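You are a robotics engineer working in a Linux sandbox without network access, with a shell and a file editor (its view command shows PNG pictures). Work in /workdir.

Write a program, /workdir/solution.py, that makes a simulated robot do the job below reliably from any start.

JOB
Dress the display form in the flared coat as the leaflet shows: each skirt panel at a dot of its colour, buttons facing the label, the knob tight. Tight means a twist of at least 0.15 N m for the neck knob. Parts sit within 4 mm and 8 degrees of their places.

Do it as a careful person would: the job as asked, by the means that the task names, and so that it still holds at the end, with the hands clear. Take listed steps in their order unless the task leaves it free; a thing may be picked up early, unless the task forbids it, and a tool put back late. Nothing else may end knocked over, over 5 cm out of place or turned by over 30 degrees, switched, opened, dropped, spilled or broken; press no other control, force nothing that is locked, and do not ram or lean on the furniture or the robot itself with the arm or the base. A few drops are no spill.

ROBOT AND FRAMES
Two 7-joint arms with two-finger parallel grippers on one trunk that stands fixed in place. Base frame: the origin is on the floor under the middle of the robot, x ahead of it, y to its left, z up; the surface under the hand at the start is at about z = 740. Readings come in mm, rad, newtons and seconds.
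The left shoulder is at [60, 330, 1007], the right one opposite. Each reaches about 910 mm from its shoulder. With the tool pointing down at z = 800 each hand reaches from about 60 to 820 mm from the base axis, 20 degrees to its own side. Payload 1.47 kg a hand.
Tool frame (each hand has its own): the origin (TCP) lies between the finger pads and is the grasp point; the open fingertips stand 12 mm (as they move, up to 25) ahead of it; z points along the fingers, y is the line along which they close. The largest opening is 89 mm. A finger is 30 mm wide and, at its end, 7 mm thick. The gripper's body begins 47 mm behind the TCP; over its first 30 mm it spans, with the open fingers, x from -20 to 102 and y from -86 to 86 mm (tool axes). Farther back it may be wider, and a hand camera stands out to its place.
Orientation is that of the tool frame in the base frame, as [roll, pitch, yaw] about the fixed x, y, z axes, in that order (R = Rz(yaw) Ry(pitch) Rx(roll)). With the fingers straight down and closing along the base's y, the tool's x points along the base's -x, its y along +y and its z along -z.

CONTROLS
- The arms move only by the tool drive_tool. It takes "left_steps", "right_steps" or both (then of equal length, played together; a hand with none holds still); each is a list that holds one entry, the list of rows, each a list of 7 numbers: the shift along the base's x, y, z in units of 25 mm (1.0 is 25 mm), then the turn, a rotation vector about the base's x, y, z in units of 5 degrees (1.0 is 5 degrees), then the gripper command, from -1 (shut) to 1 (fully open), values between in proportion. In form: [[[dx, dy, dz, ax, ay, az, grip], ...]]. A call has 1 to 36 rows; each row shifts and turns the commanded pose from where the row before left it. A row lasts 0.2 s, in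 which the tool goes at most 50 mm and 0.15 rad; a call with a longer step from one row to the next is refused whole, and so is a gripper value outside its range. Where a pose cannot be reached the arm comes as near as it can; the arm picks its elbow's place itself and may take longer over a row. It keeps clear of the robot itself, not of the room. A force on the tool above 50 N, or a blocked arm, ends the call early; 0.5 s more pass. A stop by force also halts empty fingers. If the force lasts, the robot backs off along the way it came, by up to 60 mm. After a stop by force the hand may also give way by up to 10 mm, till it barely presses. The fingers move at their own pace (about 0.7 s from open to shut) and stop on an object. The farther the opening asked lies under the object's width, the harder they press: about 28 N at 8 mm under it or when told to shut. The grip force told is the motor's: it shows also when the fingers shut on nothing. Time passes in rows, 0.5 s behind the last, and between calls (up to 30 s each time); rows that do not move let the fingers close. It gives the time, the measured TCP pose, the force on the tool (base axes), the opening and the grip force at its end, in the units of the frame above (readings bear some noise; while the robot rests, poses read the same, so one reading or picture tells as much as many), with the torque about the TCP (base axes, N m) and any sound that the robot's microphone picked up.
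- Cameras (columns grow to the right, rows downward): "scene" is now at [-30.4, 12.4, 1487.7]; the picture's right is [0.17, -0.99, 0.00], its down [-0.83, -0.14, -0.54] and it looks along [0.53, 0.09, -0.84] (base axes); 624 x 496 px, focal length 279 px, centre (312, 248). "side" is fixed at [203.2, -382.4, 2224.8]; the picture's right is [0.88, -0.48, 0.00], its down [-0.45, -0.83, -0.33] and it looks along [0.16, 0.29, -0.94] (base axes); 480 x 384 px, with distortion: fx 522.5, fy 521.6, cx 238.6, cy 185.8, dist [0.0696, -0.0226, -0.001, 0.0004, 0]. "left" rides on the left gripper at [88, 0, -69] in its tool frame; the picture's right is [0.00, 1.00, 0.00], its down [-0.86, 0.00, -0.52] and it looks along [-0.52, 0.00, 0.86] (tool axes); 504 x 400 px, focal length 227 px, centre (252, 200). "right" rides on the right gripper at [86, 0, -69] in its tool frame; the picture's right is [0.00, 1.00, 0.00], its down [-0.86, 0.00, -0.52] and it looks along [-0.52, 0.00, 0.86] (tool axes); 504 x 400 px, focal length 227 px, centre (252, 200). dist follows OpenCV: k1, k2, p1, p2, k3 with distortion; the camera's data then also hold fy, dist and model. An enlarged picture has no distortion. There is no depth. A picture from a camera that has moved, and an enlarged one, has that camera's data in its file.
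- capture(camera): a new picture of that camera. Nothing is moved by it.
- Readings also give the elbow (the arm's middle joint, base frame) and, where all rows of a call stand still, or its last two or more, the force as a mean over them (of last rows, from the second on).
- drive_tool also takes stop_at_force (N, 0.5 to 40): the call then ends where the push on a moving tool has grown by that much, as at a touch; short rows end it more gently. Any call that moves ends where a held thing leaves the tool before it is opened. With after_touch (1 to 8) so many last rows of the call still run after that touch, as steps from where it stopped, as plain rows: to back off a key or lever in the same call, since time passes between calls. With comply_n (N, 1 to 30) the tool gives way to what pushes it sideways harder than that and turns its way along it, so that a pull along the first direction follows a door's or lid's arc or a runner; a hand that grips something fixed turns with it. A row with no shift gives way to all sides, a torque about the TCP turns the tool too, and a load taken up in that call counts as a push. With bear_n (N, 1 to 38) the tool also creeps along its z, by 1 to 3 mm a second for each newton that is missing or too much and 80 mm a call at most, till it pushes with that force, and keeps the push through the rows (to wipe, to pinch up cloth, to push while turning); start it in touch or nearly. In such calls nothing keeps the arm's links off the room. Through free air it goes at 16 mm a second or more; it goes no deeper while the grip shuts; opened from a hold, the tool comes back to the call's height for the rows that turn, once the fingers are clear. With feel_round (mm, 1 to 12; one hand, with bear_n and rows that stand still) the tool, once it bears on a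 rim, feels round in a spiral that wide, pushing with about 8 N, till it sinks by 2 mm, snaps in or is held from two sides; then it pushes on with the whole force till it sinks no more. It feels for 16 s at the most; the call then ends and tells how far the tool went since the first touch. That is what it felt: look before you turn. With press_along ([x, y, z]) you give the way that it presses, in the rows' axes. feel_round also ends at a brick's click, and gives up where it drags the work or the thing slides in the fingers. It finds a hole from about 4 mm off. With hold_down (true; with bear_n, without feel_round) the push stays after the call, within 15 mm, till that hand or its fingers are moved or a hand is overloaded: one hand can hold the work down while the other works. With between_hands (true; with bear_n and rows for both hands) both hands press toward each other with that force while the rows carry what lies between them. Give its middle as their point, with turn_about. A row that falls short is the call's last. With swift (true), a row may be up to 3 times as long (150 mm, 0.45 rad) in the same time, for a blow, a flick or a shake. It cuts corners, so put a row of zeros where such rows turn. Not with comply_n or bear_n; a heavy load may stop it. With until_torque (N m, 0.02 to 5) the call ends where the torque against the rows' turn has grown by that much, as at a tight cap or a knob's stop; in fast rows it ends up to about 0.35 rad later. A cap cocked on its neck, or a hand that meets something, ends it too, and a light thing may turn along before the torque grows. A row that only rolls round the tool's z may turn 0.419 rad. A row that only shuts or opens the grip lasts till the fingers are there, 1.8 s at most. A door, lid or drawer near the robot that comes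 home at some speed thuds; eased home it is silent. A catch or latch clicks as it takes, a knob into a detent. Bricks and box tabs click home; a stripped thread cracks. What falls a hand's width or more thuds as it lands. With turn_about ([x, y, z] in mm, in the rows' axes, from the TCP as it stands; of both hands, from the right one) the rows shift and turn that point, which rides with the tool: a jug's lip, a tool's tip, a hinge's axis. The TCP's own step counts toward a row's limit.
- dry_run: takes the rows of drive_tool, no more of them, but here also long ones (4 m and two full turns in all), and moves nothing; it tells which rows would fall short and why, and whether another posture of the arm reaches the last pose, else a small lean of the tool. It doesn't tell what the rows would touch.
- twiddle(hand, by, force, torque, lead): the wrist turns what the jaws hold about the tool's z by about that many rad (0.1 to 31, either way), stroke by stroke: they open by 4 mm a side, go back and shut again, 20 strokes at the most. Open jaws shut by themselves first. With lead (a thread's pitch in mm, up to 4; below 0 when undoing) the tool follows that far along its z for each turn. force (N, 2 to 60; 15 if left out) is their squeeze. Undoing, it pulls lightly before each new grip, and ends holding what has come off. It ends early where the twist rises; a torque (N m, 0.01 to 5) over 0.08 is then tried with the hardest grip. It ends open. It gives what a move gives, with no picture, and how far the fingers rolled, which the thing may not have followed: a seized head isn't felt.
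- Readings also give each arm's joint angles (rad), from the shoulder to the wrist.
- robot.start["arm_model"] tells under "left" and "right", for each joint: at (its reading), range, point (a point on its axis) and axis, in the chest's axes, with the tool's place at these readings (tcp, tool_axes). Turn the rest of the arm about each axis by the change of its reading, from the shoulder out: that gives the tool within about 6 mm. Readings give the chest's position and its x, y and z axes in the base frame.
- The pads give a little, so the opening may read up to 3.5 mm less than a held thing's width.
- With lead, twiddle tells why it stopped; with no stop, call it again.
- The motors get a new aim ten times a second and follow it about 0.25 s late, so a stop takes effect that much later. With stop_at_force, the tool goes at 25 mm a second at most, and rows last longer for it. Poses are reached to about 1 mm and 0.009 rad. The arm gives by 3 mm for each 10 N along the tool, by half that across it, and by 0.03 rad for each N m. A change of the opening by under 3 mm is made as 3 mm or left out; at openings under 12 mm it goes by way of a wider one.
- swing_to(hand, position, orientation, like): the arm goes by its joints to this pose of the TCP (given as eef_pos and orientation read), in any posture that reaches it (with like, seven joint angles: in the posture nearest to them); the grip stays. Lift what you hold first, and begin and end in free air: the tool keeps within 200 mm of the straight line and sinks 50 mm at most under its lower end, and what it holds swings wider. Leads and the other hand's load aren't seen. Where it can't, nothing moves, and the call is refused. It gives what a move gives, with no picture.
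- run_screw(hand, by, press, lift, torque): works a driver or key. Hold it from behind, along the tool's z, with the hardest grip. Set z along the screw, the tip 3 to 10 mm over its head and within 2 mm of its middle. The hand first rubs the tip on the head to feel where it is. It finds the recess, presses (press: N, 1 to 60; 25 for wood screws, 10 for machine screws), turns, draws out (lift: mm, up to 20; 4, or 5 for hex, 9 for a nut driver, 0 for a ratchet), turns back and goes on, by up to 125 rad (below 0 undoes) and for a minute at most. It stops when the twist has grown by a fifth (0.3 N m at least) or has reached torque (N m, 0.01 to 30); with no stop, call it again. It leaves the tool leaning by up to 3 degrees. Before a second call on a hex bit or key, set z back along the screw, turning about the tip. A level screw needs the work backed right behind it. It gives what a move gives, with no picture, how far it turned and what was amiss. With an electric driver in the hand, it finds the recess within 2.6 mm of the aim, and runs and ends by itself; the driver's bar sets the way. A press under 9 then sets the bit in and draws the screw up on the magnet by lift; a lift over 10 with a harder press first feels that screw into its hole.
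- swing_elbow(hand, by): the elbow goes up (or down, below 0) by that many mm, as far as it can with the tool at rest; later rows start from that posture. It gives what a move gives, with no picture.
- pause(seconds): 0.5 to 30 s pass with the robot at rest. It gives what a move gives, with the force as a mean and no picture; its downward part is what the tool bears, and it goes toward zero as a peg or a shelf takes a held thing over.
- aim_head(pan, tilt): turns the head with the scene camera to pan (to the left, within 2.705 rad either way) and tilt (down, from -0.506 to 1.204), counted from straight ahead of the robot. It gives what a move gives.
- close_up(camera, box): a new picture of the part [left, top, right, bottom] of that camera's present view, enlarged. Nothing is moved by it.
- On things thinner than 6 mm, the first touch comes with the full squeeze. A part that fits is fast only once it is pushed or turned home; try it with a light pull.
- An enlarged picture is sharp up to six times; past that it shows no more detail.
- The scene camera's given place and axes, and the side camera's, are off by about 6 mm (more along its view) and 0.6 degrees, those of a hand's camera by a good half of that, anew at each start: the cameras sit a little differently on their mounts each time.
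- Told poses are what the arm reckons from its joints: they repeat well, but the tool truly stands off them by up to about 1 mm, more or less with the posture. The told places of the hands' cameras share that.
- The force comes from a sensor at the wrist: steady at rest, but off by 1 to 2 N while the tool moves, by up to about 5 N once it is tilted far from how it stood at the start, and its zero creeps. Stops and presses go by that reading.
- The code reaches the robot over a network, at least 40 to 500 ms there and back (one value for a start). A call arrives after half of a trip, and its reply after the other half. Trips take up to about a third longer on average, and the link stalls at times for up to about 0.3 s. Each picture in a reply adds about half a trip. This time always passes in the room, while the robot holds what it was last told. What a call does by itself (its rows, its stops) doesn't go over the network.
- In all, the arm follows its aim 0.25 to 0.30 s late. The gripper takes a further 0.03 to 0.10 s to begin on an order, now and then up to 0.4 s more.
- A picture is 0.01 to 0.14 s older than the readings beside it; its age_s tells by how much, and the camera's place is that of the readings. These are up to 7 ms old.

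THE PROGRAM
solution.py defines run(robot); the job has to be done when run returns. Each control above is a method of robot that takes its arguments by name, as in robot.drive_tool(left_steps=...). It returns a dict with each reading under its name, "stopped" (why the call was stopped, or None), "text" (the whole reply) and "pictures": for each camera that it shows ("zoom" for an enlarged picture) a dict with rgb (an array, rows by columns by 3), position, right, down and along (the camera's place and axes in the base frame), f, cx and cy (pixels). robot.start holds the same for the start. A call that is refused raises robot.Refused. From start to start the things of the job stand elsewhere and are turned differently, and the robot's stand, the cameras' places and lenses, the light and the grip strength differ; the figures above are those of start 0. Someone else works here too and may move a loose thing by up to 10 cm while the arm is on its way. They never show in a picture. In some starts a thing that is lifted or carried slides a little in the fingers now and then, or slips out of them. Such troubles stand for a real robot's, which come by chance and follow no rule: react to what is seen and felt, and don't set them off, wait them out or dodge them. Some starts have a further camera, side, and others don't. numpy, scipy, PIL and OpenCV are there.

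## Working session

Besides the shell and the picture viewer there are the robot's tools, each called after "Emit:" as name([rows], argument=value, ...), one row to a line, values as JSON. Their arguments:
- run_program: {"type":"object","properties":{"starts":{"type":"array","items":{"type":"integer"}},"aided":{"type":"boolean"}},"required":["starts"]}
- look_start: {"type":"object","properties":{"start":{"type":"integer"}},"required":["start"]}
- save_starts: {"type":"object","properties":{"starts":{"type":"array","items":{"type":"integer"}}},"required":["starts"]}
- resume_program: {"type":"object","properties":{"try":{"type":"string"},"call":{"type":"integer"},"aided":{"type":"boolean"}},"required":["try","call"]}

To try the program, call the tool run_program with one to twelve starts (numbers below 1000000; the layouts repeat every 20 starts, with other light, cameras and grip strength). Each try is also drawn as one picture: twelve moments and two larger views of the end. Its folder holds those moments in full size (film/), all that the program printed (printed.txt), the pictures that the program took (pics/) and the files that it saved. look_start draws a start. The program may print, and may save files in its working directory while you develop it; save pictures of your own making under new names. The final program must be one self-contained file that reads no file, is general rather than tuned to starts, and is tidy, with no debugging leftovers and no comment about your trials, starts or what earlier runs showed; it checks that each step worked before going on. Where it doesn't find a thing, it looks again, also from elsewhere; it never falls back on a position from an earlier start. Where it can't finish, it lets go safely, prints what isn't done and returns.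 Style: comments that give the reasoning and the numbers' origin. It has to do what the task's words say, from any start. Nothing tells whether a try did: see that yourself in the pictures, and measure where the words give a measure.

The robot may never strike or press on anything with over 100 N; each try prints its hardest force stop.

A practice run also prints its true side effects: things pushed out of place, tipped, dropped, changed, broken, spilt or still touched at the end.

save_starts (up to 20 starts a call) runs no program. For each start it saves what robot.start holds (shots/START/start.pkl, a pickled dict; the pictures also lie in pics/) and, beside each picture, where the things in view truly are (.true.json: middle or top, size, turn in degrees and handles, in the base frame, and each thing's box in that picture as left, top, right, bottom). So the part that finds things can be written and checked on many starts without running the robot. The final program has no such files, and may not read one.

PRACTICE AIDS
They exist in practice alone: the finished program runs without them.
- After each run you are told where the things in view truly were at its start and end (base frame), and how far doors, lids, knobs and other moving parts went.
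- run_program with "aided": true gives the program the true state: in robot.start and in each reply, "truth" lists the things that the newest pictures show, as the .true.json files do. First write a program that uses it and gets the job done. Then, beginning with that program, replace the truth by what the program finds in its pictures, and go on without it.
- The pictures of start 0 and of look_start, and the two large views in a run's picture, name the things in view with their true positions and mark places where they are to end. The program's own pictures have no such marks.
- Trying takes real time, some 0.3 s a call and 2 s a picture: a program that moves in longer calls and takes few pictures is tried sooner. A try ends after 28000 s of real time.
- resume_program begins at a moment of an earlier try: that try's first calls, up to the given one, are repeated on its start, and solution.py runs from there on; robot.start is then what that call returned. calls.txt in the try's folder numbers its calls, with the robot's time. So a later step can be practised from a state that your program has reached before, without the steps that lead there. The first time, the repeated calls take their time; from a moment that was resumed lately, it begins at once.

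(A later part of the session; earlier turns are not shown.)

```bash
cd /workdir && cat src/a_geometry.py src/b_vision.py
```

```text
from collections import namedtuple

import cv2
import numpy as np
from scipy.spatial.transform import Rotation

# Lengths are in mm, angles in rad, and poses are 4 x 4 matrices in the base frame.
X, Y, Z = np.eye(3)
DEG = np.pi / 180
HANDS = ("left", "right")


class Failed(Exception):
    """A step did not work and cannot be made good where it stands."""


def unit(v):
    v = np.asarray(v, float)
    return v / (np.linalg.norm(v, axis=-1, keepdims=True) + 1e-12)


def pose(p=(0, 0, 0), R=None):
    T = np.eye(4)
    T[:3, 3] = p
    if R is not None:
        T[:3, :3] = R
    return T


def spin(rotvec):
    return Rotation.from_rotvec(rotvec).as_matrix()


def shift(x=0.0, y=0.0, z=0.0):
    return pose((x, y, z))


def turn(axis, angle):
    return pose(R=spin(np.asarray(axis) * angle))


def axes(z, x):
    """The rotation with this z axis whose x axis lies as near to x as it can."""
    z = unit(z)
    x = unit(np.asarray(x, float) - z * np.dot(x, z))
    return np.column_stack([x, np.cross(z, x), z])


def inv(T):
    return pose(-T[:3, :3].T @ T[:3, 3], T[:3, :3].T)


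def apply(T, points):
    return np.asarray(points, float) @ T[:3, :3].T + T[:3, 3]


def rotvec(R):
    return Rotation.from_matrix(R[:3, :3]).as_rotvec()


def twist(T):
    return np.r_[T[:3, 3], rotvec(T)]


def gap(A, B):
    """Distance and angle between two poses."""
    d = twist(inv(A) @ B)
    return np.linalg.norm(d[:3]), np.linalg.norm(d[3:])


def between(A, B, t):
    return pose(A[:3, 3] + t * (B[:3, 3] - A[:3, 3]),
                spin(t * rotvec(B[:3, :3] @ A[:3, :3].T)) @ A[:3, :3])


def heading(azimuth, elevation=0.0):
    return np.array([np.cos(azimuth) * np.cos(elevation), np.sin(azimuth) * np.cos(elevation),
                     np.sin(elevation)])


def yaw_of(T):
    return np.arctan2(T[1, 0], T[0, 0])


def wrap(angle):
    return (angle + np.pi) % (2 * np.pi) - np.pi
# ---------------------------------------------------------------------------------------------
# Measuring: the edges of a known shape are laid over the edges in the pictures
# ---------------------------------------------------------------------------------------------

def ring(rx, z, ry=None, n=32, at=(0, 0), phase=0.0):
    a = phase + 2 * np.pi * np.arange(n) / n
    return np.column_stack([at[0] + rx * np.cos(a), at[1] + (ry or rx) * np.sin(a), np.full(n, z)])


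def rectangle(x0, x1, y0, y1, z):
    return np.array([[x0, y0, z], [x1, y0, z], [x1, y1, z], [x0, y1, z]], float)


def tints(rgb):
    """log(R / G) and log(G / B), which shade leaves alone, and the brightness log(G)."""
    return np.log(rgb + 4.0) @ np.array([[1, 0, 0], [-1, 1, 1], [0, -1, 0]])


# The range of each colour's tints, with the camera's cast taken off so that the mat reads MAT_TINT.
RED, GOLD, BROWN, PALE, GREEN, ANY = range(6)
TINTS = np.array([(0.45, 3, -1, 0.28, 0, 9), (-0.2, 0.7, 0.56, 3, 0, 9), (0.17, 0.48, 0.2, 0.62, 0, 9),
                  (-0.04, 0.21, 0.0, 0.38, 4.2, 9), (-0.5, -0.07, -0.1, 0.35, 0, 9), (-9, 9, -9, 9, -9, 9)])
MAT_TINT = np.array([-0.155, 0.155, 4.45])


class Shape:
    """Convex solids, which hide what lies behind them, and the edges that a camera can see."""

    def __init__(self):
        self.solids = []
        self.edges = np.zeros((0, 13))     # two ends, the normals of both sides, sharp or not
        self.hoops = []                    # each solid's rings of corners

    def _add_edges(self, a, b, n1, n2, sharp):
        self.edges = np.vstack([self.edges, np.column_stack([a, b, n1, n2, sharp])])

    def loft(self, *rings, soft=(), T=None):
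        """A convex solid skinned over rings of points. The soft rings show only as its outline."""
        P = np.array(rings if T is None else [apply(T, r) for r in rings], float)
        Q, middle = np.roll(P, -1, 1), P.mean((0, 1))
        side = unit(np.cross(Q[1:] - P[:-1], P[1:] - Q[:-1]))
        side *= np.sign(np.sum(side * (P[:-1] + Q[1:] - 2 * middle), -1, keepdims=True))
        caps = [unit(np.cross(P[k], Q[k]).sum(0)) for k in (0, -1)]
        caps = [c * np.sign(c @ (P[k, 0] - middle)) for c, k in zip(caps, (0, -1))]
        normals = np.vstack([side.reshape(-1, 3), caps])
        points = P.reshape(-1, 3)
        self.solids.append((normals, (points @ normals.T).max(0), middle,
                            np.linalg.norm(points - middle, axis=1).max()))
        self.hoops.append(P)
        bands = [np.tile(caps[0], (P.shape[1], 1)), *side, np.tile(caps[1], (P.shape[1], 1))]
        parts = [(P[k], Q[k], bands[k], bands[k + 1], k not in soft) for k in range(len(P))]
        parts += [(P[k], P[k + 1], side[k], np.roll(side[k], 1, 0), True) for k in range(len(P) - 1)]
        for a, b, n1, n2, hard in parts:
            self._add_edges(a, b, n1, n2, hard & (np.sum(n1 * n2, 1) < np.cos(28 * DEG)))
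        return self

    def box(self, x0, x1, y0, y1, z0, z1, **how):
        return self.loft(rectangle(x0, x1, y0, y1, z0), rectangle(x0, x1, y0, y1, z1), **how)

    def line(self, points, normal, closed=True):
        """A painted border or the rim of a hole, on a face with this normal."""
        a, b = np.asarray(points, float), np.roll(points, -1, 0)
        if not closed:
            a, b = a[:-1], b[:-1]
        n = np.tile(unit(normal), (len(a), 1))
        self._add_edges(a, b, n, n, np.ones(len(a)))
        return self

    def skin(self, pitch):
        """Points all over the surface, about one in each cube of that pitch."""
        points = []
        for P in self.hoops:
            hoops = [np.broadcast_to(P[0].mean(0), P[0].shape), *P, np.broadcast_to(P[-1].mean(0), P[0].shape)]
            for a, b in zip(hoops, hoops[1:]):
                band = np.linspace(a, b, int(1.5 * np.linalg.norm(b - a, axis=1).max() / pitch) + 2)
                beside = np.roll(band, 1, 1)
                count = int(1.5 * np.linalg.norm(beside - band, axis=2).max() / pitch) + 2
                points.append(np.linspace(band, beside, count).reshape(-1, 3))
        points = np.vstack(points)
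        return points[np.unique(np.round(points / pitch) @ [1e8, 1e4, 1], return_index=True)[1]]

    def distance(self, points):
        """How far points lie outside the solids, at least: the farthest of a solid's planes."""
        least = np.full(points.shape[:-1], 500.0)
        for normals, offsets, middle, radius in self.solids:
            d = np.linalg.norm(points - middle, axis=-1) - radius
            near = d < 90
            d[near] = np.maximum(d[near], (points[near] @ normals.T - offsets).max(-1, initial=-99))
            least = np.minimum(least, d)
        return least

    def hides(self, points, eye):
        """Which points are hidden from the eye. Solids shrink a little so as not to hide their own edges."""
        hidden = np.zeros(len(points), bool)
        near = passes(np.array([(*middle, radius) for _, _, middle, radius in self.solids]), points, eye)
        for k in np.flatnonzero(near.any(0)):
            normals, offsets, _, _ = self.solids[k]
            i = np.flatnonzero(near[:, k] & ~hidden)
            room, rate = offsets - 0.08 - points[i] @ normals.T, (eye - points[i]) @ normals.T
            t = room / np.where(np.abs(rate) < 1e-9, 1e-9, rate)
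            enter = np.where(rate < -1e-9, t, 0).max(1, initial=0)
            hidden[i] = enter < np.where(rate >= -1e-9, t, 1).min(1, initial=1)
        return hidden


def passes(balls, points, eye):
    """For each point and each ball (centre, radius): whether the line of sight meets the ball."""
    centres, rays = balls[:, :3] - eye, points - eye
    length = np.linalg.norm(rays, axis=1, keepdims=True)
    along = rays @ centres.T / length
    t = np.clip(along, 0, length)
    return np.sum(centres ** 2, 1) - 2 * t * along + t * t < balls[:, 3] ** 2


class Balls:
    """The robot's own parts, as far as they block a camera's sight."""

    def __init__(self, balls):
        self.balls = balls

    def hides(self, points, eye):
        centres, radii = self.balls[:, :3] - eye, self.balls[:, 3]
        distance, hidden = np.linalg.norm(centres, axis=1), np.zeros(len(points), bool)
        for i in range(0, len(points), 4000):
            # Only balls in the cone of these rays count, and not the one round the camera itself.
            rays = unit(points[i:i + 4000] - eye)
            axis = unit(rays.mean(0))
            cone = np.arccos(np.clip(rays @ axis, -1, 1)).max() + np.arcsin(np.minimum(radii / distance, 1))
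            near = (np.arccos(np.clip(unit(centres) @ axis, -1, 1)) <= cone) & (distance > radii + 15)
            hidden[i:i + 4000] = passes(self.balls[near], points[i:i + 4000], eye).any(1)
        return hidden


class Link:
    """One pose in a chain of poses. With a sigma (mm and rad, in its own axes) a fit may move it."""

    def __init__(self, T, sigma=None):
        # The rotation is squared up, or rounding errors would grow from one fit to the next.
        self.prior = self.T = pose(T[:3, 3], spin(rotvec(T)))
        self.sigma = None if sigma is None else np.repeat(sigma, 6 // len(sigma)).astype(float)
        self.spread = self.sigma


def chained(links):
    T = np.eye(4)
    for link in links:
        T = T @ link.T
    return T


class Body:
    def __init__(self, shape, *links):
        self.shape = shape
        self.links = [k if isinstance(k, Link) else Link(k) for k in links]

    @property
    def T(self):
        return chained(self.links)


class View:
    """A picture, the chain of poses that leads to its camera, and the bodies that may block its sight."""

    def __init__(self, picture, links, blockers=(), cast=(0, 0, 0)):
        self.rgb, self.cast = picture["rgb"], cast
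        self.f = picture["f"]
        self.centre = np.array([picture["cx"], picture["cy"]]) - 0.5    # pixel centres at whole numbers
        self.size = np.array(self.rgb.shape[1::-1])
        self.links, self.blockers = list(links), list(blockers)
        # The square root evens out the grain between dark and light, and lifts edges in shadow.
        smooth = cv2.GaussianBlur(16 * np.sqrt(self.rgb.astype(np.float32) + 8), (0, 0), 0.9)
        self.gx = cv2.Scharr(smooth, -1, 1, 0) / 32
        self.gy = cv2.Scharr(smooth, -1, 0, 1) / 32
        self.grain = max(0.25, float(np.median(np.linalg.norm(self.gx, axis=2))))

    @property
    def T(self):
        return chained(self.links)

    def project(self, points):
        c = apply(inv(self.T), points)
        return self.f * c[..., :2] / np.maximum(c[..., 2:], 1) + self.centre

    def scale(self, point):
        """Pixels to the millimetre at a point."""
        return self.f / np.linalg.norm(point - self.T[:3, 3])

    def inside(self, pixels, border=3):
        return np.all((pixels > border) & (pixels < self.size - 1 - border), -1)

    def blocked(self, points, but=None):
        hidden = np.zeros(len(points), bool)
        for other in self.blockers:
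            if other is not but:
                back = inv(other.T)
                hidden |= other.shape.hides(apply(back, points), apply(back, self.T[:3, 3]))
        return hidden

    def sample(self, points, but=None):
        """The tints at these points, and which of the points the picture shows."""
        pixels = self.project(points)
        rgb = cv2.remap(self.rgb, pixels.astype(np.float32).reshape(len(points), -1, 2), None, cv2.INTER_LINEAR)
        seen = self.inside(pixels)
        seen[seen] = ~self.blocked(points[seen], but)
        return tints(rgb).reshape(points.shape) - self.cast, seen

    def surface(self, body, points):
        """The same for points on a body, given in its axes."""
        tint, seen = self.sample(apply(body.T, points), body)
        return tint, seen & ~body.shape.hides(points, apply(inv(body.T), self.T[:3, 3]))

    def colours(self, points, but=None):
        """How well the picture shows each of the colours at these points, and which of them it shows."""
        tint, seen = self.sample(points, but)
        margins = [(np.minimum(tint - t[0::2], t[1::2] - tint) / [0.08, 0.08, 0.4]).min(-1) for t in TINTS]
        return np.clip(0.5 + np.stack(margins, -1), 0, 1).astype(np.float32), seen

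    def outline(self, body, step=6.0):
        """Points every few pixels along the body's visible edges: in the body's axes, in the picture,
        and the edge's normal there."""
        T, e = body.T, body.shape.edges
        eye = apply(inv(T), self.T[:3, 3])
        sight = unit(eye - (e[:, :3] + e[:, 3:6]) / 2)
        f1, f2 = np.sum(sight * e[:, 6:9], 1), np.sum(sight * e[:, 9:12], 1)
        ids = np.flatnonzero(((f1 > 0) != (f2 > 0)) | ((e[:, 12] > 0) & (np.minimum(f1, f2) > 0.1)))
        span = self.project(apply(T, e[ids, 3:6])) - self.project(apply(T, e[ids, :3]))
        count = np.minimum(np.linalg.norm(span, axis=1) / step + ids * 0.618 % 1, 300).astype(int)
        along = np.concatenate([np.zeros(0)] + [(np.arange(n) + 0.5) / n for n in count if n])
        ids, span = np.repeat(ids, count), np.repeat(span, count, 0)
        points = e[ids, :3] + along[:, None] * (e[ids, 3:6] - e[ids, :3])
        world = apply(T, points)
        pixels = self.project(world)
        keep = self.inside(pixels) & (apply(inv(self.T), world)[:, 2] > 20)
        if keep.any():
            keep[keep] = ~body.shape.hides(points[keep], eye)
            keep[keep] = ~self.blocked(world[keep], body)
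        return points[keep], pixels[keep], unit(span[keep]) @ [[0, 1], [-1, 0]]

    def contrast(self, pixels, normals):
        """How strongly the colour changes across each edge point, as a mean along the edge."""
        shape, total = pixels.shape[:-1], 0
        normals = np.broadcast_to(normals, pixels.shape).reshape(shape[0], -1, 2).astype(np.float32)
        pixels = pixels.reshape(shape[0], -1, 2)
        for t in (-1.5, 0, 1.5):
            at = (pixels + t * normals[..., ::-1] * [1, -1]).astype(np.float32)
            total = total + (cv2.remap(self.gx, at, None, cv2.INTER_CUBIC) * normals[..., :1]
                             + cv2.remap(self.gy, at, None, cv2.INTER_CUBIC) * normals[..., 1:])
        return np.linalg.norm(total / 3, axis=-1).reshape(shape)

    def clarity(self, contrast):
        """0 where there is only grain, near 1 at a plain edge."""
        return np.clip(1 - 1.5 * self.grain / (contrast + 1e-6), 0, 1) ** 2

    def edges_near(self, pixels, normals, reach):
        """The nearest clear edge on each normal: its pixel and its weight."""
        offsets = np.arange(-reach - 1, reach + 1.01, 0.5)
        c = self.contrast(pixels[:, None] + offsets[:, None] * normals[:, None], normals[:, None])
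        peak = (c[:, 1:-1] >= c[:, :-2]) & (c[:, 1:-1] > c[:, 2:])
        merit = peak * self.clarity(c[:, 1:-1]) * c[:, 1:-1] ** 0.4 * np.exp(-(offsets[1:-1] / reach) ** 2)
        k, i = merit.argmax(1) + 1, np.arange(len(c))
        before, top, after = c[i, k - 1], c[i, k], c[i, k + 1]
        at = offsets[k] + 0.25 * np.clip((after - before) / (2 * top - before - after + 1e-9), -1, 1)
        return pixels + at[:, None] * normals, self.clarity(top) * peak[i, k - 1]


def fit(pairs, doubt=2.0, step=6.0, free=None):
    """Moves the free links till the bodies' edges lie on those of the pictures (Gauss-Newton with
    Tukey weights). pairs holds (view, body). The search for edges narrows from doubt (mm) to two
    pixels. Gives for each pair the share of its edge points that found an edge, and their number."""
    free = free or list({id(k): k for view, body in pairs for k in view.links + body.links
                         if k.sigma is not None}.values())
    column = {id(k): 6 * i for i, k in enumerate(free)}
    firmness = np.concatenate([k.sigma for k in free]) ** -2.0
    for reach_mm in (*np.geomspace(doubt, 0.4, 3 + int(doubt ** 0.7)), 0):
        matches = []
        for view, body in pairs:
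            points, pixels, normals = view.outline(body, step)
            if len(points):
                reach = np.clip(np.ceil(reach_mm * view.scale(apply(body.T, points.mean(0)))), 2, 30)
                matches.append((points, normals, reach, *view.edges_near(pixels, normals, reach)))
            else:
                matches.append(None)
        for cut in (1.6, 1.2, 0.9, 0.8):
            H = np.diag(firmness)
            g = -firmness * np.concatenate([twist(inv(k.prior) @ k.T) for k in free])
            report = []
            for (view, body), match in zip(pairs, matches):
                if match is None:
                    report.append((0.0, 0))
                    continue
                points, normals, reach, found, weight = match
                world, camera = apply(body.T, points), view.T
                c = apply(inv(camera), world)
                miss = np.sum((found - view.project(world)) * normals, 1)
                slope = np.column_stack([normals, -np.sum(normals * c[:, :2], 1) / c[:, 2]])
                slope = (slope * view.f / c[:, 2:]) @ camera[:3, :3].T
                J = np.zeros((len(points), len(g)))
                for sign, links in ((1, body.links), (-1, view.links)):
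                    F = np.eye(4)
                    for k in links:
                        F = F @ k.T
                        if id(k) in column:
                            s = sign * slope @ F[:3, :3]
                            J[:, column[id(k)]:column[id(k)] + 6] += np.hstack(
                                [s, np.cross(apply(inv(F), world), s)])
                # An edge point is good to about 0.7 px, and the shapes to about 0.2 mm.
                variance = 0.7 ** 2 + (0.2 * view.f / c[:, 2]) ** 2
                w = weight * np.clip(1 - (miss / (cut * reach)) ** 2, 0, 1) ** 2 / variance
                H += J.T @ (J * w[:, None])
                g += J.T @ (w * miss)
                report.append((float(np.mean((np.abs(miss) < 1.3) & (weight > 0.3))), len(points)))
            for k, d in zip(free, np.linalg.solve(H, g).reshape(-1, 6)):
                k.T = k.T @ pose(d[:3], spin(d[3:]))
    for k, spread in zip(free, np.sqrt(np.diag(np.linalg.inv(H))).reshape(-1, 6)):
        k.spread = spread
    return report


def slide(view, body, link, doubt, step=5.0):
    """Finds the shift in the picture, up to doubt (mm), at which the body's edges agree best with it,
    and moves link by that much. This brings a rough guess into the range of fit."""
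    points, pixels, normals = view.outline(body, step)
    if len(points) < 10:
        return
    pick = np.linspace(0, len(points) - 1, min(len(points), 260)).astype(int)
    pixels, normals, best = pixels[pick], normals[pick], np.zeros(2)
    reach = doubt * view.scale(apply(body.T, points.mean(0)))
    for half, pitch in ((reach, max(1.5, reach / 20)), (2.0, 0.5)):
        line = np.arange(-half, half + 0.01, pitch)
        grid = best + np.stack(np.meshgrid(line, line), -1).reshape(-1, 2)
        c = view.contrast(pixels[:, None] + grid, normals[:, None])
        best = grid[np.argmax((view.clarity(c) * np.minimum(c, 12) ** 0.5).mean(0))]
    depth = apply(inv(view.T), apply(body.T, points))[:, 2]
    displace(view, body, link, view.T[:3, :3] @ np.r_[best / view.f / np.mean(1 / depth), 0])


def displace(view, body, link, move):
    """Shifts the body relative to the view by moving a link of either."""
    links, sign = (body.links, 1) if link in body.links else (view.links, -1)
    frame = chained(links[:links.index(link) + 1])
    link.T = link.T @ pose(sign * frame[:3, :3].T @ move)


def home_in(view, body, link, doubt):
    """Lays a large body on a picture by moving one link. Parallel edges can trap a fit that starts at
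    the wrong distance, so it starts at several. Gives the share of the edges that were found."""
    start, ray, tries = link.T, unit(body.T[:3, 3] - view.T[:3, 3]), []
    for depth in np.linspace(-doubt, doubt, 2 * int(doubt / 7) + 1):
        link.T = start
        displace(view, body, link, depth * ray)
        slide(view, body, link, doubt)
        tries.append((fit([(view, body)], 3, free=[link])[0][0], link.T))
    share, link.T = max(tries, key=lambda t: t[0])
    return share


def survey_grid(centre, count, pitch):
    line = pitch * np.arange(-count, count + 1)
    return centre + np.stack([*np.meshgrid(line, line, indexing="ij"), np.zeros((len(line),) * 2)], -1)


def colour_search(view, kind, centre, half):
    """Finds a kind of thing by its colours, within half (mm) of a spot on the ground. The picture is
    laid flat on the ground, and so is the thing's painted likeness as the camera would see it in
    each way that it can lie. Gives (score, pose) for the best place and turn of each."""
    pitch, eye = 2.5, view.T[:3, 3]

    def flat(points):
        on_ground = eye + (points - eye) * (centre[2] - eye[2]) / np.minimum(points[:, 2:] - eye[2], -30)
        return np.round((on_ground - centre)[:, :2] / pitch).astype(int)

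    n, stamps = int(half / pitch), []
    for rest in kind.rests:
        upward = np.argsort(apply(rest, kind.skin)[:, 2])
        period = kind.period if rest[2, 2] > 0.99 or rest[2, 2] < -0.99 else 2 * np.pi
        for yaw in np.linspace(0, period, int(period * kind.radius / 9) + 1, endpoint=False):
            T = pose(centre) @ turn(Z, yaw) @ rest
            stamps.append((T, upward))
    reach = max(np.abs(flat(apply(T, kind.skin[::7]))).max() for T, _ in stamps) + 10
    if reach > 250:
        return []
    likeness, seen = view.colours(survey_grid(centre, n + reach, pitch))
    if any((likeness[..., c][seen] > 0.7).sum() < 8 for c in kind.marks):
        return []
    likeness[~seen] = 0.25
    around = np.where(seen, 1 - 0.75 * likeness[..., kind.main], 0.6).astype(np.float32)
    found = []
    for T, upward in stamps:
        spots = flat(apply(T, kind.skin[upward]))
        low = spots.min(0) - 3
        stamp = np.full(spots.max(0) - low + 4, 255, np.uint8)
        stamp[tuple((spots - low).T)] = kind.colours[upward]
        body = cv2.morphologyEx(np.uint8(stamp != 255), cv2.MORPH_CLOSE, np.ones((2, 2)))
        rim = cv2.dilate(body, np.ones((7, 7))) - cv2.dilate(body, np.ones((3, 3)))
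        (i, j), (h, w) = low + reach, stamp.shape
        total, weights = 0, 0
        for image, mask in [(likeness[..., c], stamp == c) for c in range(ANY)] + [(around, rim)]:
            if mask.sum() > 5:
                mean = cv2.matchTemplate(image[i:i + h + 2 * n, j:j + w + 2 * n], np.float32(mask / mask.sum()), cv2.TM_CCORR)
                total, weights = total + mask.sum() ** 0.3 * np.log(np.maximum(mean, 0.02)), weights + mask.sum() ** 0.3
        score = np.exp(total / weights)
        for u, v in np.argwhere((score > 0.4) & (score == cv2.dilate(score, np.ones((9, 9))))):
            found.append((float(score[u, v]), shift((u - n) * pitch, (v - n) * pitch) @ T))
    return found
```

```bash
cd /workdir && cat src/c_parts.py src/f_plan.py
```

```text
# ---------------------------------------------------------------------------------------------
# The kit. All sizes were measured by fitting these shapes to enlarged pictures.
# ---------------------------------------------------------------------------------------------

FLARE = 53 / 125            # the form's cone narrows from 80 to 27 mm over its 125 mm
FACE = 36 * DEG             # and has ten faces
BASE, WAIST, STUD_END = 16.0, 125.0, 255.0


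class Kind:
    """A kind of thing. paint gives the colour of points on it, downs the ways that it can lie (what
    points down, in its own axes), and period the turn about its z after which it looks the same."""

    def __init__(self, name, shape, paint, downs=(-Z,), period=2 * np.pi, bulk=None, pitch=1.5):
        self.name, self.shape, self.period, self.bulk = name, shape, period, bulk or shape
        self.skin = shape.skin(pitch)
        self.colours = paint(*self.skin.T)
        counts = np.bincount(self.colours, minlength=6)[:ANY]
        self.main = counts.argmax()
        self.marks = [RED] if counts[RED] else [BROWN] if counts[BROWN] else [GOLD]
        self.middle = (self.skin.min(0) + self.skin.max(0)) / 2
        self.radius = np.linalg.norm(self.skin - self.middle, axis=1).max()
        self.hull = self.bulk.skin(self.radius / 4)
        self.rests = []     # poses on the level z = 0, with the middle over the origin
        for down in downs:
            T = pose(R=axes(-np.array(down, float), X if abs(down[0]) < 0.99 else Z).T) @ pose(-self.middle)
            self.rests.append(shift(z=-apply(T, self.skin)[:, 2].min()) @ T)


def form_shape():
    corner = 1 / np.cos(FACE / 2)
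    s = Shape().loft(ring(100, -BASE, n=48), ring(100, -2, n=48), ring(98, 0, n=48))
    s.loft(ring(80 * corner, 0, n=10, phase=FACE / 2), ring(27 * corner, WAIST, n=10, phase=FACE / 2))
    s.loft(rectangle(-3.5, 3.5, -6, 6, WAIST), rectangle(-3.5, 3.5, -6, 6, 231), rectangle(-2.3, 2.3, -4.8, 4.8, 236))
    s.loft(ring(2.8, 235.5, n=12), ring(2.8, STUD_END - 1, n=12), ring(1.8, STUD_END, n=12), soft=(1,))
    for k in range(10):
        pin = 19.5 * heading(k * FACE)
        s.loft(*(ring(r, WAIST + z, at=pin, n=10) for r, z in ((1.5, -0.5), (1.5, 5.7), (0.65, 8))), soft=(1,))
        s.line(ring(4, 0.3, at=dot(k), n=12), Z)
    return s


def dot(face):
    """Each face's dot lies on the base, 8.7 degrees beside the face's middle."""
    return 92.5 * heading(face * FACE + 8.7 * DEG) + 0.3 * Z


def panel_shape():
    """The origin lies under the hole in the tab; x points outward and z up when the panel hangs."""
    def at(z, out):
        return 7.5 - FLARE * z + out

    def half_width(z):
        return 8.36 - 0.1383 * z

    s, hem, tab = Shape(), -120.7, np.array([[-5.6, -4.1, 0], [9.8, -8.36, 0], [9.8, 8.36, 0], [-5.6, 4.1, 0]])
    s.loft(*(rectangle(at(z, 0.23), at(z, 2.33), -half_width(z), half_width(z), z) for z in (0, hem)), soft=(0,))
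    s.loft(*(rectangle(at(z, 2.33), at(z, 12), -5.05, 5.05, z) for z in (-12, hem)))
    s.loft(tab, tab + 2 * Z).line(ring(2.25, 2, n=16), Z)
    for z in (-106.6, -102.55, -99.7):      # the borders of the gold hem and stripe
        s.line([(at(z, 12), -5, z), (at(z, 12), 5, z)], (1, 0, FLARE), False)
        for side in (-1, 1):
            s.line([(at(z, 2.33), side * 5, z), (at(z, 2.33), side * half_width(z), z)], (1, 0, FLARE), False)
    return s


def bodice_shape():
    """The origin lies in the middle of the waist, and x points toward the buttons."""
    rings = [ring(rx, z, ry) for z, rx, ry in (
        (0, 23.05, 26.9), (14, 24.75, 29.5), (28, 26.3, 32.2), (42, 27.55, 35.05), (54, 26.7, 37.25),
        (64, 24.45, 38.55), (74, 19.7, 39.65), (82.8, 13.5, 38.5))]
    s = Shape().loft(*rings, soft=range(1, 8)).loft(ring(11, 82.8), ring(11, 98.8), ring(10, 99.8))
    s.line(rectangle(-3.95, 3.95, -6.45, 6.45, 99.8), Z)
    for side in (-1, 1):
        s.line(rectangle(-4.3, 4.3, side * 30 - 1.6, side * 30 + 1.6, 82.8), Z)
        s.line([(r[0, 0] + 0.2, side * 5.05, r[0, 2]) for r in rings], X, False)
    return s


TUBE = shift(21.9) @ turn(Y, -9.85 * DEG)       # the axis of a sleeve's tube


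def sleeve_shape(s=None, T=np.eye(4)):
    """The origin lies under the shoulder plate, at the root of the tab; x points outward."""
    def plate(z, inset):
        corner = ring(2 - inset, z, n=16)[4:9] + [-2.9, 6.85, 0]
        return np.vstack([[22, 8.85 - inset, z], corner, corner[::-1] * [1, -1, 1], [22, inset - 8.85, z]])

    s = (s or Shape()).loft(plate(0, 0.8), plate(1.2, 0), plate(3.3, 0), plate(4.8, 1.2), soft=range(4), T=T)
    s.loft(ring(8.95, -84.1, n=24), ring(10.75, -4.1, n=24), ring(8.05, 2.7, n=24), soft=(1, 2), T=T @ TUBE)
    s.loft(ring(8.1, -96, n=24), ring(8.9, -84.1, n=24), T=T @ TUBE)
    return s.loft(*(rectangle(-x, x, -y, y, z) for x, y, z in ((1.4, 4, 0), (1.4, 4, -16), (0.4, 2, -20))), T=T)


STAND = (-12, 12, -20, 20, 0, 111.5)
HOOKS = [shift(0, side * 12, 111.7) @ turn(Z, side * np.pi / 2) @ turn(Y, DEG) for side in (-1, 1)]


def ring_shape(profile, bore=None):
    s = Shape().loft(*(ring(r, z) for z, r in profile), soft=range(1, len(profile) - 1))
    return s.line(ring(bore, profile[-1][0]), Z) if bore else s


def ring_paint(colour, bore):
    return lambda x, y, z: np.where(np.hypot(x, y) < bore, ANY, colour)


def panel_kind(name, colour):
    # Rib up, it rests on its hem and the tip of its tab; rib down, it tips to either side.
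    return Kind(name, panel_shape(), lambda x, y, z: np.where(z < -104, GOLD, colour),
                [(-0.882, 0, -0.471), (0.86, 0.35, 0.37), (0.86, -0.35, 0.37)])


FORM = Kind("form", form_shape(), lambda x, y, z: np.where(z < 0.1, BROWN, np.where(z < WAIST + 0.1, PALE, ANY)),
            period=FACE, pitch=2.5,
            bulk=Shape().loft(ring(101, -BASE, n=20), ring(101, 0, n=20)).box(-3.5, 3.5, -6, 6, WAIST, 236)
            .loft(ring(84.1, 0, n=10, phase=FACE / 2), ring(28.4, WAIST, n=10, phase=FACE / 2))
            .loft(ring(22, WAIST, n=10), ring(22, WAIST + 8, n=10)).box(-3, 3, -3, 3, 236, STUD_END))
PANELS = {RED: panel_kind("red panel", RED), PALE: panel_kind("cream panel", PALE)}
BELT = Kind("belt", ring_shape([(0, 28.9), (8, 28.9), (12, 27.9)]), ring_paint(GOLD, 8), period=0)
BODICE = Kind("bodice", bodice_shape(), lambda x, y, z: np.where(
    z > 83.5, np.where(np.hypot(x, y) < 8, ANY, PALE), np.where((x > 0) & (np.abs(y) < 5) & (z < 82), GOLD, RED)),
    [-Z, (1, 0, -0.04), (-1, 0, -0.04)], pitch=2.0)
SLEEVE = Kind("sleeve", sleeve_shape(), lambda x, y, z: np.where(z < -82, GOLD, np.where((x < 2) & (z < -1), ANY, PALE)),
              [(-0.07, 1, -0.04), (-0.07, -1, -0.04)])
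RACK = Kind("sleeve stand", sleeve_shape(sleeve_shape(Shape().box(*STAND), HOOKS[0]), HOOKS[1]),
            lambda x, y, z: np.where((np.abs(y) < 20.5) & (z < 111.6), BROWN, np.where(z < 29, GOLD, PALE)),
            period=np.pi, bulk=Shape().box(*STAND), pitch=2.0)
COLLAR = Kind("collar", ring_shape([(0, 15.95), (11.8, 15.95)], 12), ring_paint(GOLD, 12), period=0)
DISC = Kind("neck disc", ring_shape([(0, 14.45), (2.5, 15), (6.4, 15), (8.9, 14.45)], 3.5),
            ring_paint(BROWN, 3.5), period=0)
KNOB = Kind("knob", Shape().loft(ring(8.3, 0), ring(10.9, 2.6), ring(12.6, 5.5), ring(12.8, 13), ring(12, 18.1),
                                 ring(6.4, 21.6), soft=(1, 2, 5)).loft(ring(6.4, 21.3, n=16), ring(3, 26.1, n=16)),
            lambda x, y, z: np.where(z > 13, GOLD, ANY), period=0)      # its lower half mirrors the mat
# ---------------------------------------------------------------------------------------------
# Planning: which arm takes a thing, and how, so that it can also put it where it goes
# ---------------------------------------------------------------------------------------------

# T is the tool's pose in the thing's axes; the fingers come and go at the opening.
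Grip = namedtuple("Grip", "T width opening cost")
# A pose T at which a thing is taken or left, and the poses by which it gets from there to free air.
Stop = namedtuple("Stop", "T way thing tag", defaults=(None, None))
# How an arm serves a stop: the step by which the open hand backs off to free air, its posture there,
# and its posture at the end of the way.
Station = namedtuple("Station", "cost arm grip stop back q_back q_out")
Transfer = namedtuple("Transfer", "cost take leave")


def pinch(foot, up, side, lean, width, spare, cost, rise=1.5):
    """A grip on a line that rises from foot. The hand leans toward side, where its camera is, or away
    from it. The pads' lowest corner stays rise above foot, with the line well inside the pads."""
    up, side, way = unit(up), unit(side), 1 if lean >= 0 else -1
    back = np.cos(lean) * up + np.sin(lean) * side
    across = np.cos(lean) * side - np.sin(lean) * up
    corner = foot + rise * up + way * np.interp(abs(lean) / DEG, (0, 12, 45, 78, 90), (15, 7, 0, -7, -15)) * side
    return Grip(pose(corner - way * 15 * across + tip(width) * back, axes(-back, across)), width, width + spare, cost)


def panel_grips():
    """By the rib, with the camera toward the tab: only so does it see the hole and the pin."""
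    out, slope = unit([1, 0, FLARE]), unit([-FLARE, 0, 1])
    return [pinch(np.array([9.83 - FLARE * z, 0, z]), out, slope, lean * DEG, 10.1, 14, abs(lean) / 25 + extra)
            for z, extra in ((-45, 0), (-75, 0.6)) for lean in (0, 15, 28, 40, -15, -30, -45)]


def ring_grips(diameter, leans):
    return [pinch(np.zeros(3), Z, X, lean * DEG, diameter, 14, abs(lean) / 25 + extra, rise)
            for lean in leans for rise, extra in ((1.5, 0), (4.0, 1.5))]


def sleeve_grips():
    """By the top of the tube, from outside and above; or, for one that lies, across the tube's lower part."""
    return [pinch(np.array([9.5, 0, -9]), X, way * Z, way * lean * DEG, 21.4, 12, abs(lean - 50) / 40 + (way < 0))
            for way in (1, -1) for lean in (0, 30, 50, 70, 90)] + [
        pinch(apply(TUBE, (0, 0, -62)) - 9.4 * up, up, way * TUBE[:3, 2], lean * DEG, 19.5, 8, 2 + abs(lean) / 40)
        for up in (Y, -Y) for way in (1, -1) for lean in (0, 25, -25, 45, -45)]


GRIPS = {
    **{kind: panel_grips() for kind in PANELS.values()},
    BELT: ring_grips(57.8, (-25, -30, -35, 35, -50, -60)),
    COLLAR: ring_grips(31.9, (0, 15, -15, 28, -30, -45)),
    DISC: ring_grips(30, (0, 15, -15, 28, -30, -45)),
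    KNOB: ring_grips(25.6, (0, 15, -15, 28, -30, -45)),
    BODICE: [pinch(82.8 * Z, Z, heading(a * DEG), lean * DEG, 22, 16, abs(lean) / 30 + abs(np.sin(a * DEG)) / 2, 2.5)
             for a in range(0, 360, 45) for lean in (0, 20, -20, -40) + ((-60, -75, -90, 40, 60) if a % 180 == 0 else ())],
    SLEEVE: sleeve_grips(),
    FORM: [pinch(208 * Z, Z, side, lean * DEG, width, 18, abs(lean) / 40 + extra, 0)
           for side, width, extra in ((Y, 7, 0), (-Y, 7, 0), (X, 12, 0.3), (-X, 12, 0.3)) for lean in (0, 25, -25, 45, -65)],
}


def variants(kind, T):
    """Round things may be held and seated at any turn."""
    return [T @ turn(Z, a * DEG) for a in (range(0, 360, 30) if kind.period == 0 else (0,))]


def carry_cost(arm, a, b):
    return 0.12 * np.abs(b - a).sum() + max(0.0, arm.strays(a, b) - 40) / 50


class Planner:
    """Plans for one kind of thing and one state of the table."""

    def __init__(self, world, kind):
        self.world, self.kind, self.known = world, kind, {}

    def stations(self, arm, grip, stops):
        """The ways in which an arm can serve any of the stops with this grip."""
        for stop in stops:
            if (arm, id(grip), id(stop)) not in self.known:
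                self.known[arm, id(grip), id(stop)] = list(self._stations(arm, grip, stop)), grip, stop
        return [station for stop in stops for station in self.known[arm, id(grip), id(stop)][0]]

    def _stations(self, arm, grip, stop):
        tool = stop.T @ grip.T
        way = [T @ grip.T for T in stop.way]
        if not all(arm.may_reach(T) for T in (tool, way[-1])):
            return
        if self.kind is KNOB and stop.tag and (grip.T[2, 2] > -0.999 or np.hypot(*grip.T[:2, 3]) > 2):
            return      # the wrist can only screw it on about the tool's own axis
        obstacles = self.world.obstacles(but=stop.thing)
        itself = [t.distance for t in self.world.things if t.carrier is stop.thing is not None]
        itself.append(Thing(self.kind, stop.T).distance)
        for back in (shift(z=-d) for d in (45, 70, 100)):
            if clearance(placed(hand_balls(grip.opening), tool @ back), obstacles + itself) > 18:
                break
        room = 500.0
        for width, path, things in ((grip.opening, [tool @ back], obstacles + itself), (grip.width, way, obstacles)):
            poses = np.array([tool] + [between(A, B, t) for A, B in zip([tool] + path, path)
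                                       for t in np.linspace(1, 0, int(gap(A, B)[0] / 15) + 1, endpoint=False)])
            balls = placed(hand_balls(width), poses)
            # The fingers are placed to a millimetre; the rest of the hand is to keep 3 mm more.
            balls[..., 3] += 3 * (balls[..., 3] > 10)
            room = min(room, clearance(balls, things).min())
            if room < 0.5:
                return
        for q, cost in arm.best_postures(tool, obstacles + itself, other=Arm.REST, count=3):
            q_back = arm.follow(q, [tool @ back], obstacles, Arm.REST)
            q_out = None if q_back is None else arm.follow(q, way, obstacles, Arm.REST)
            if q_out is not None:
                yield Station(cost + max(0, 1.3 - room), arm, grip, stop, back, q_back, q_out)

    def delivery(self, arm, grip, targets):
        """The best station at which an arm can leave what it holds now, or None."""
        return min(self.stations(arm, grip, targets), default=None,
                   key=lambda station: station.cost + carry_cost(arm, arm.q, station.q_out))

    def transfer(self, sources, targets, grips):
        """The cheapest way to take the thing at one of the sources and leave it at one of the targets."""
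        best = None
        for grip in sorted(grips, key=lambda g: g.cost):
            if best and best.cost < grip.cost + 2:
                break
            for arm in self.world.arms:
                for leave in self.stations(arm, grip, targets):
                    for take in self.stations(arm, grip, sources):
                        cost = grip.cost + take.cost + leave.cost
                        if best is None or cost < best.cost:
                            cost += carry_cost(arm, take.q_out, leave.q_out)
                            best = Transfer(cost, take, leave) if best is None or cost < best.cost else best
        return best
```

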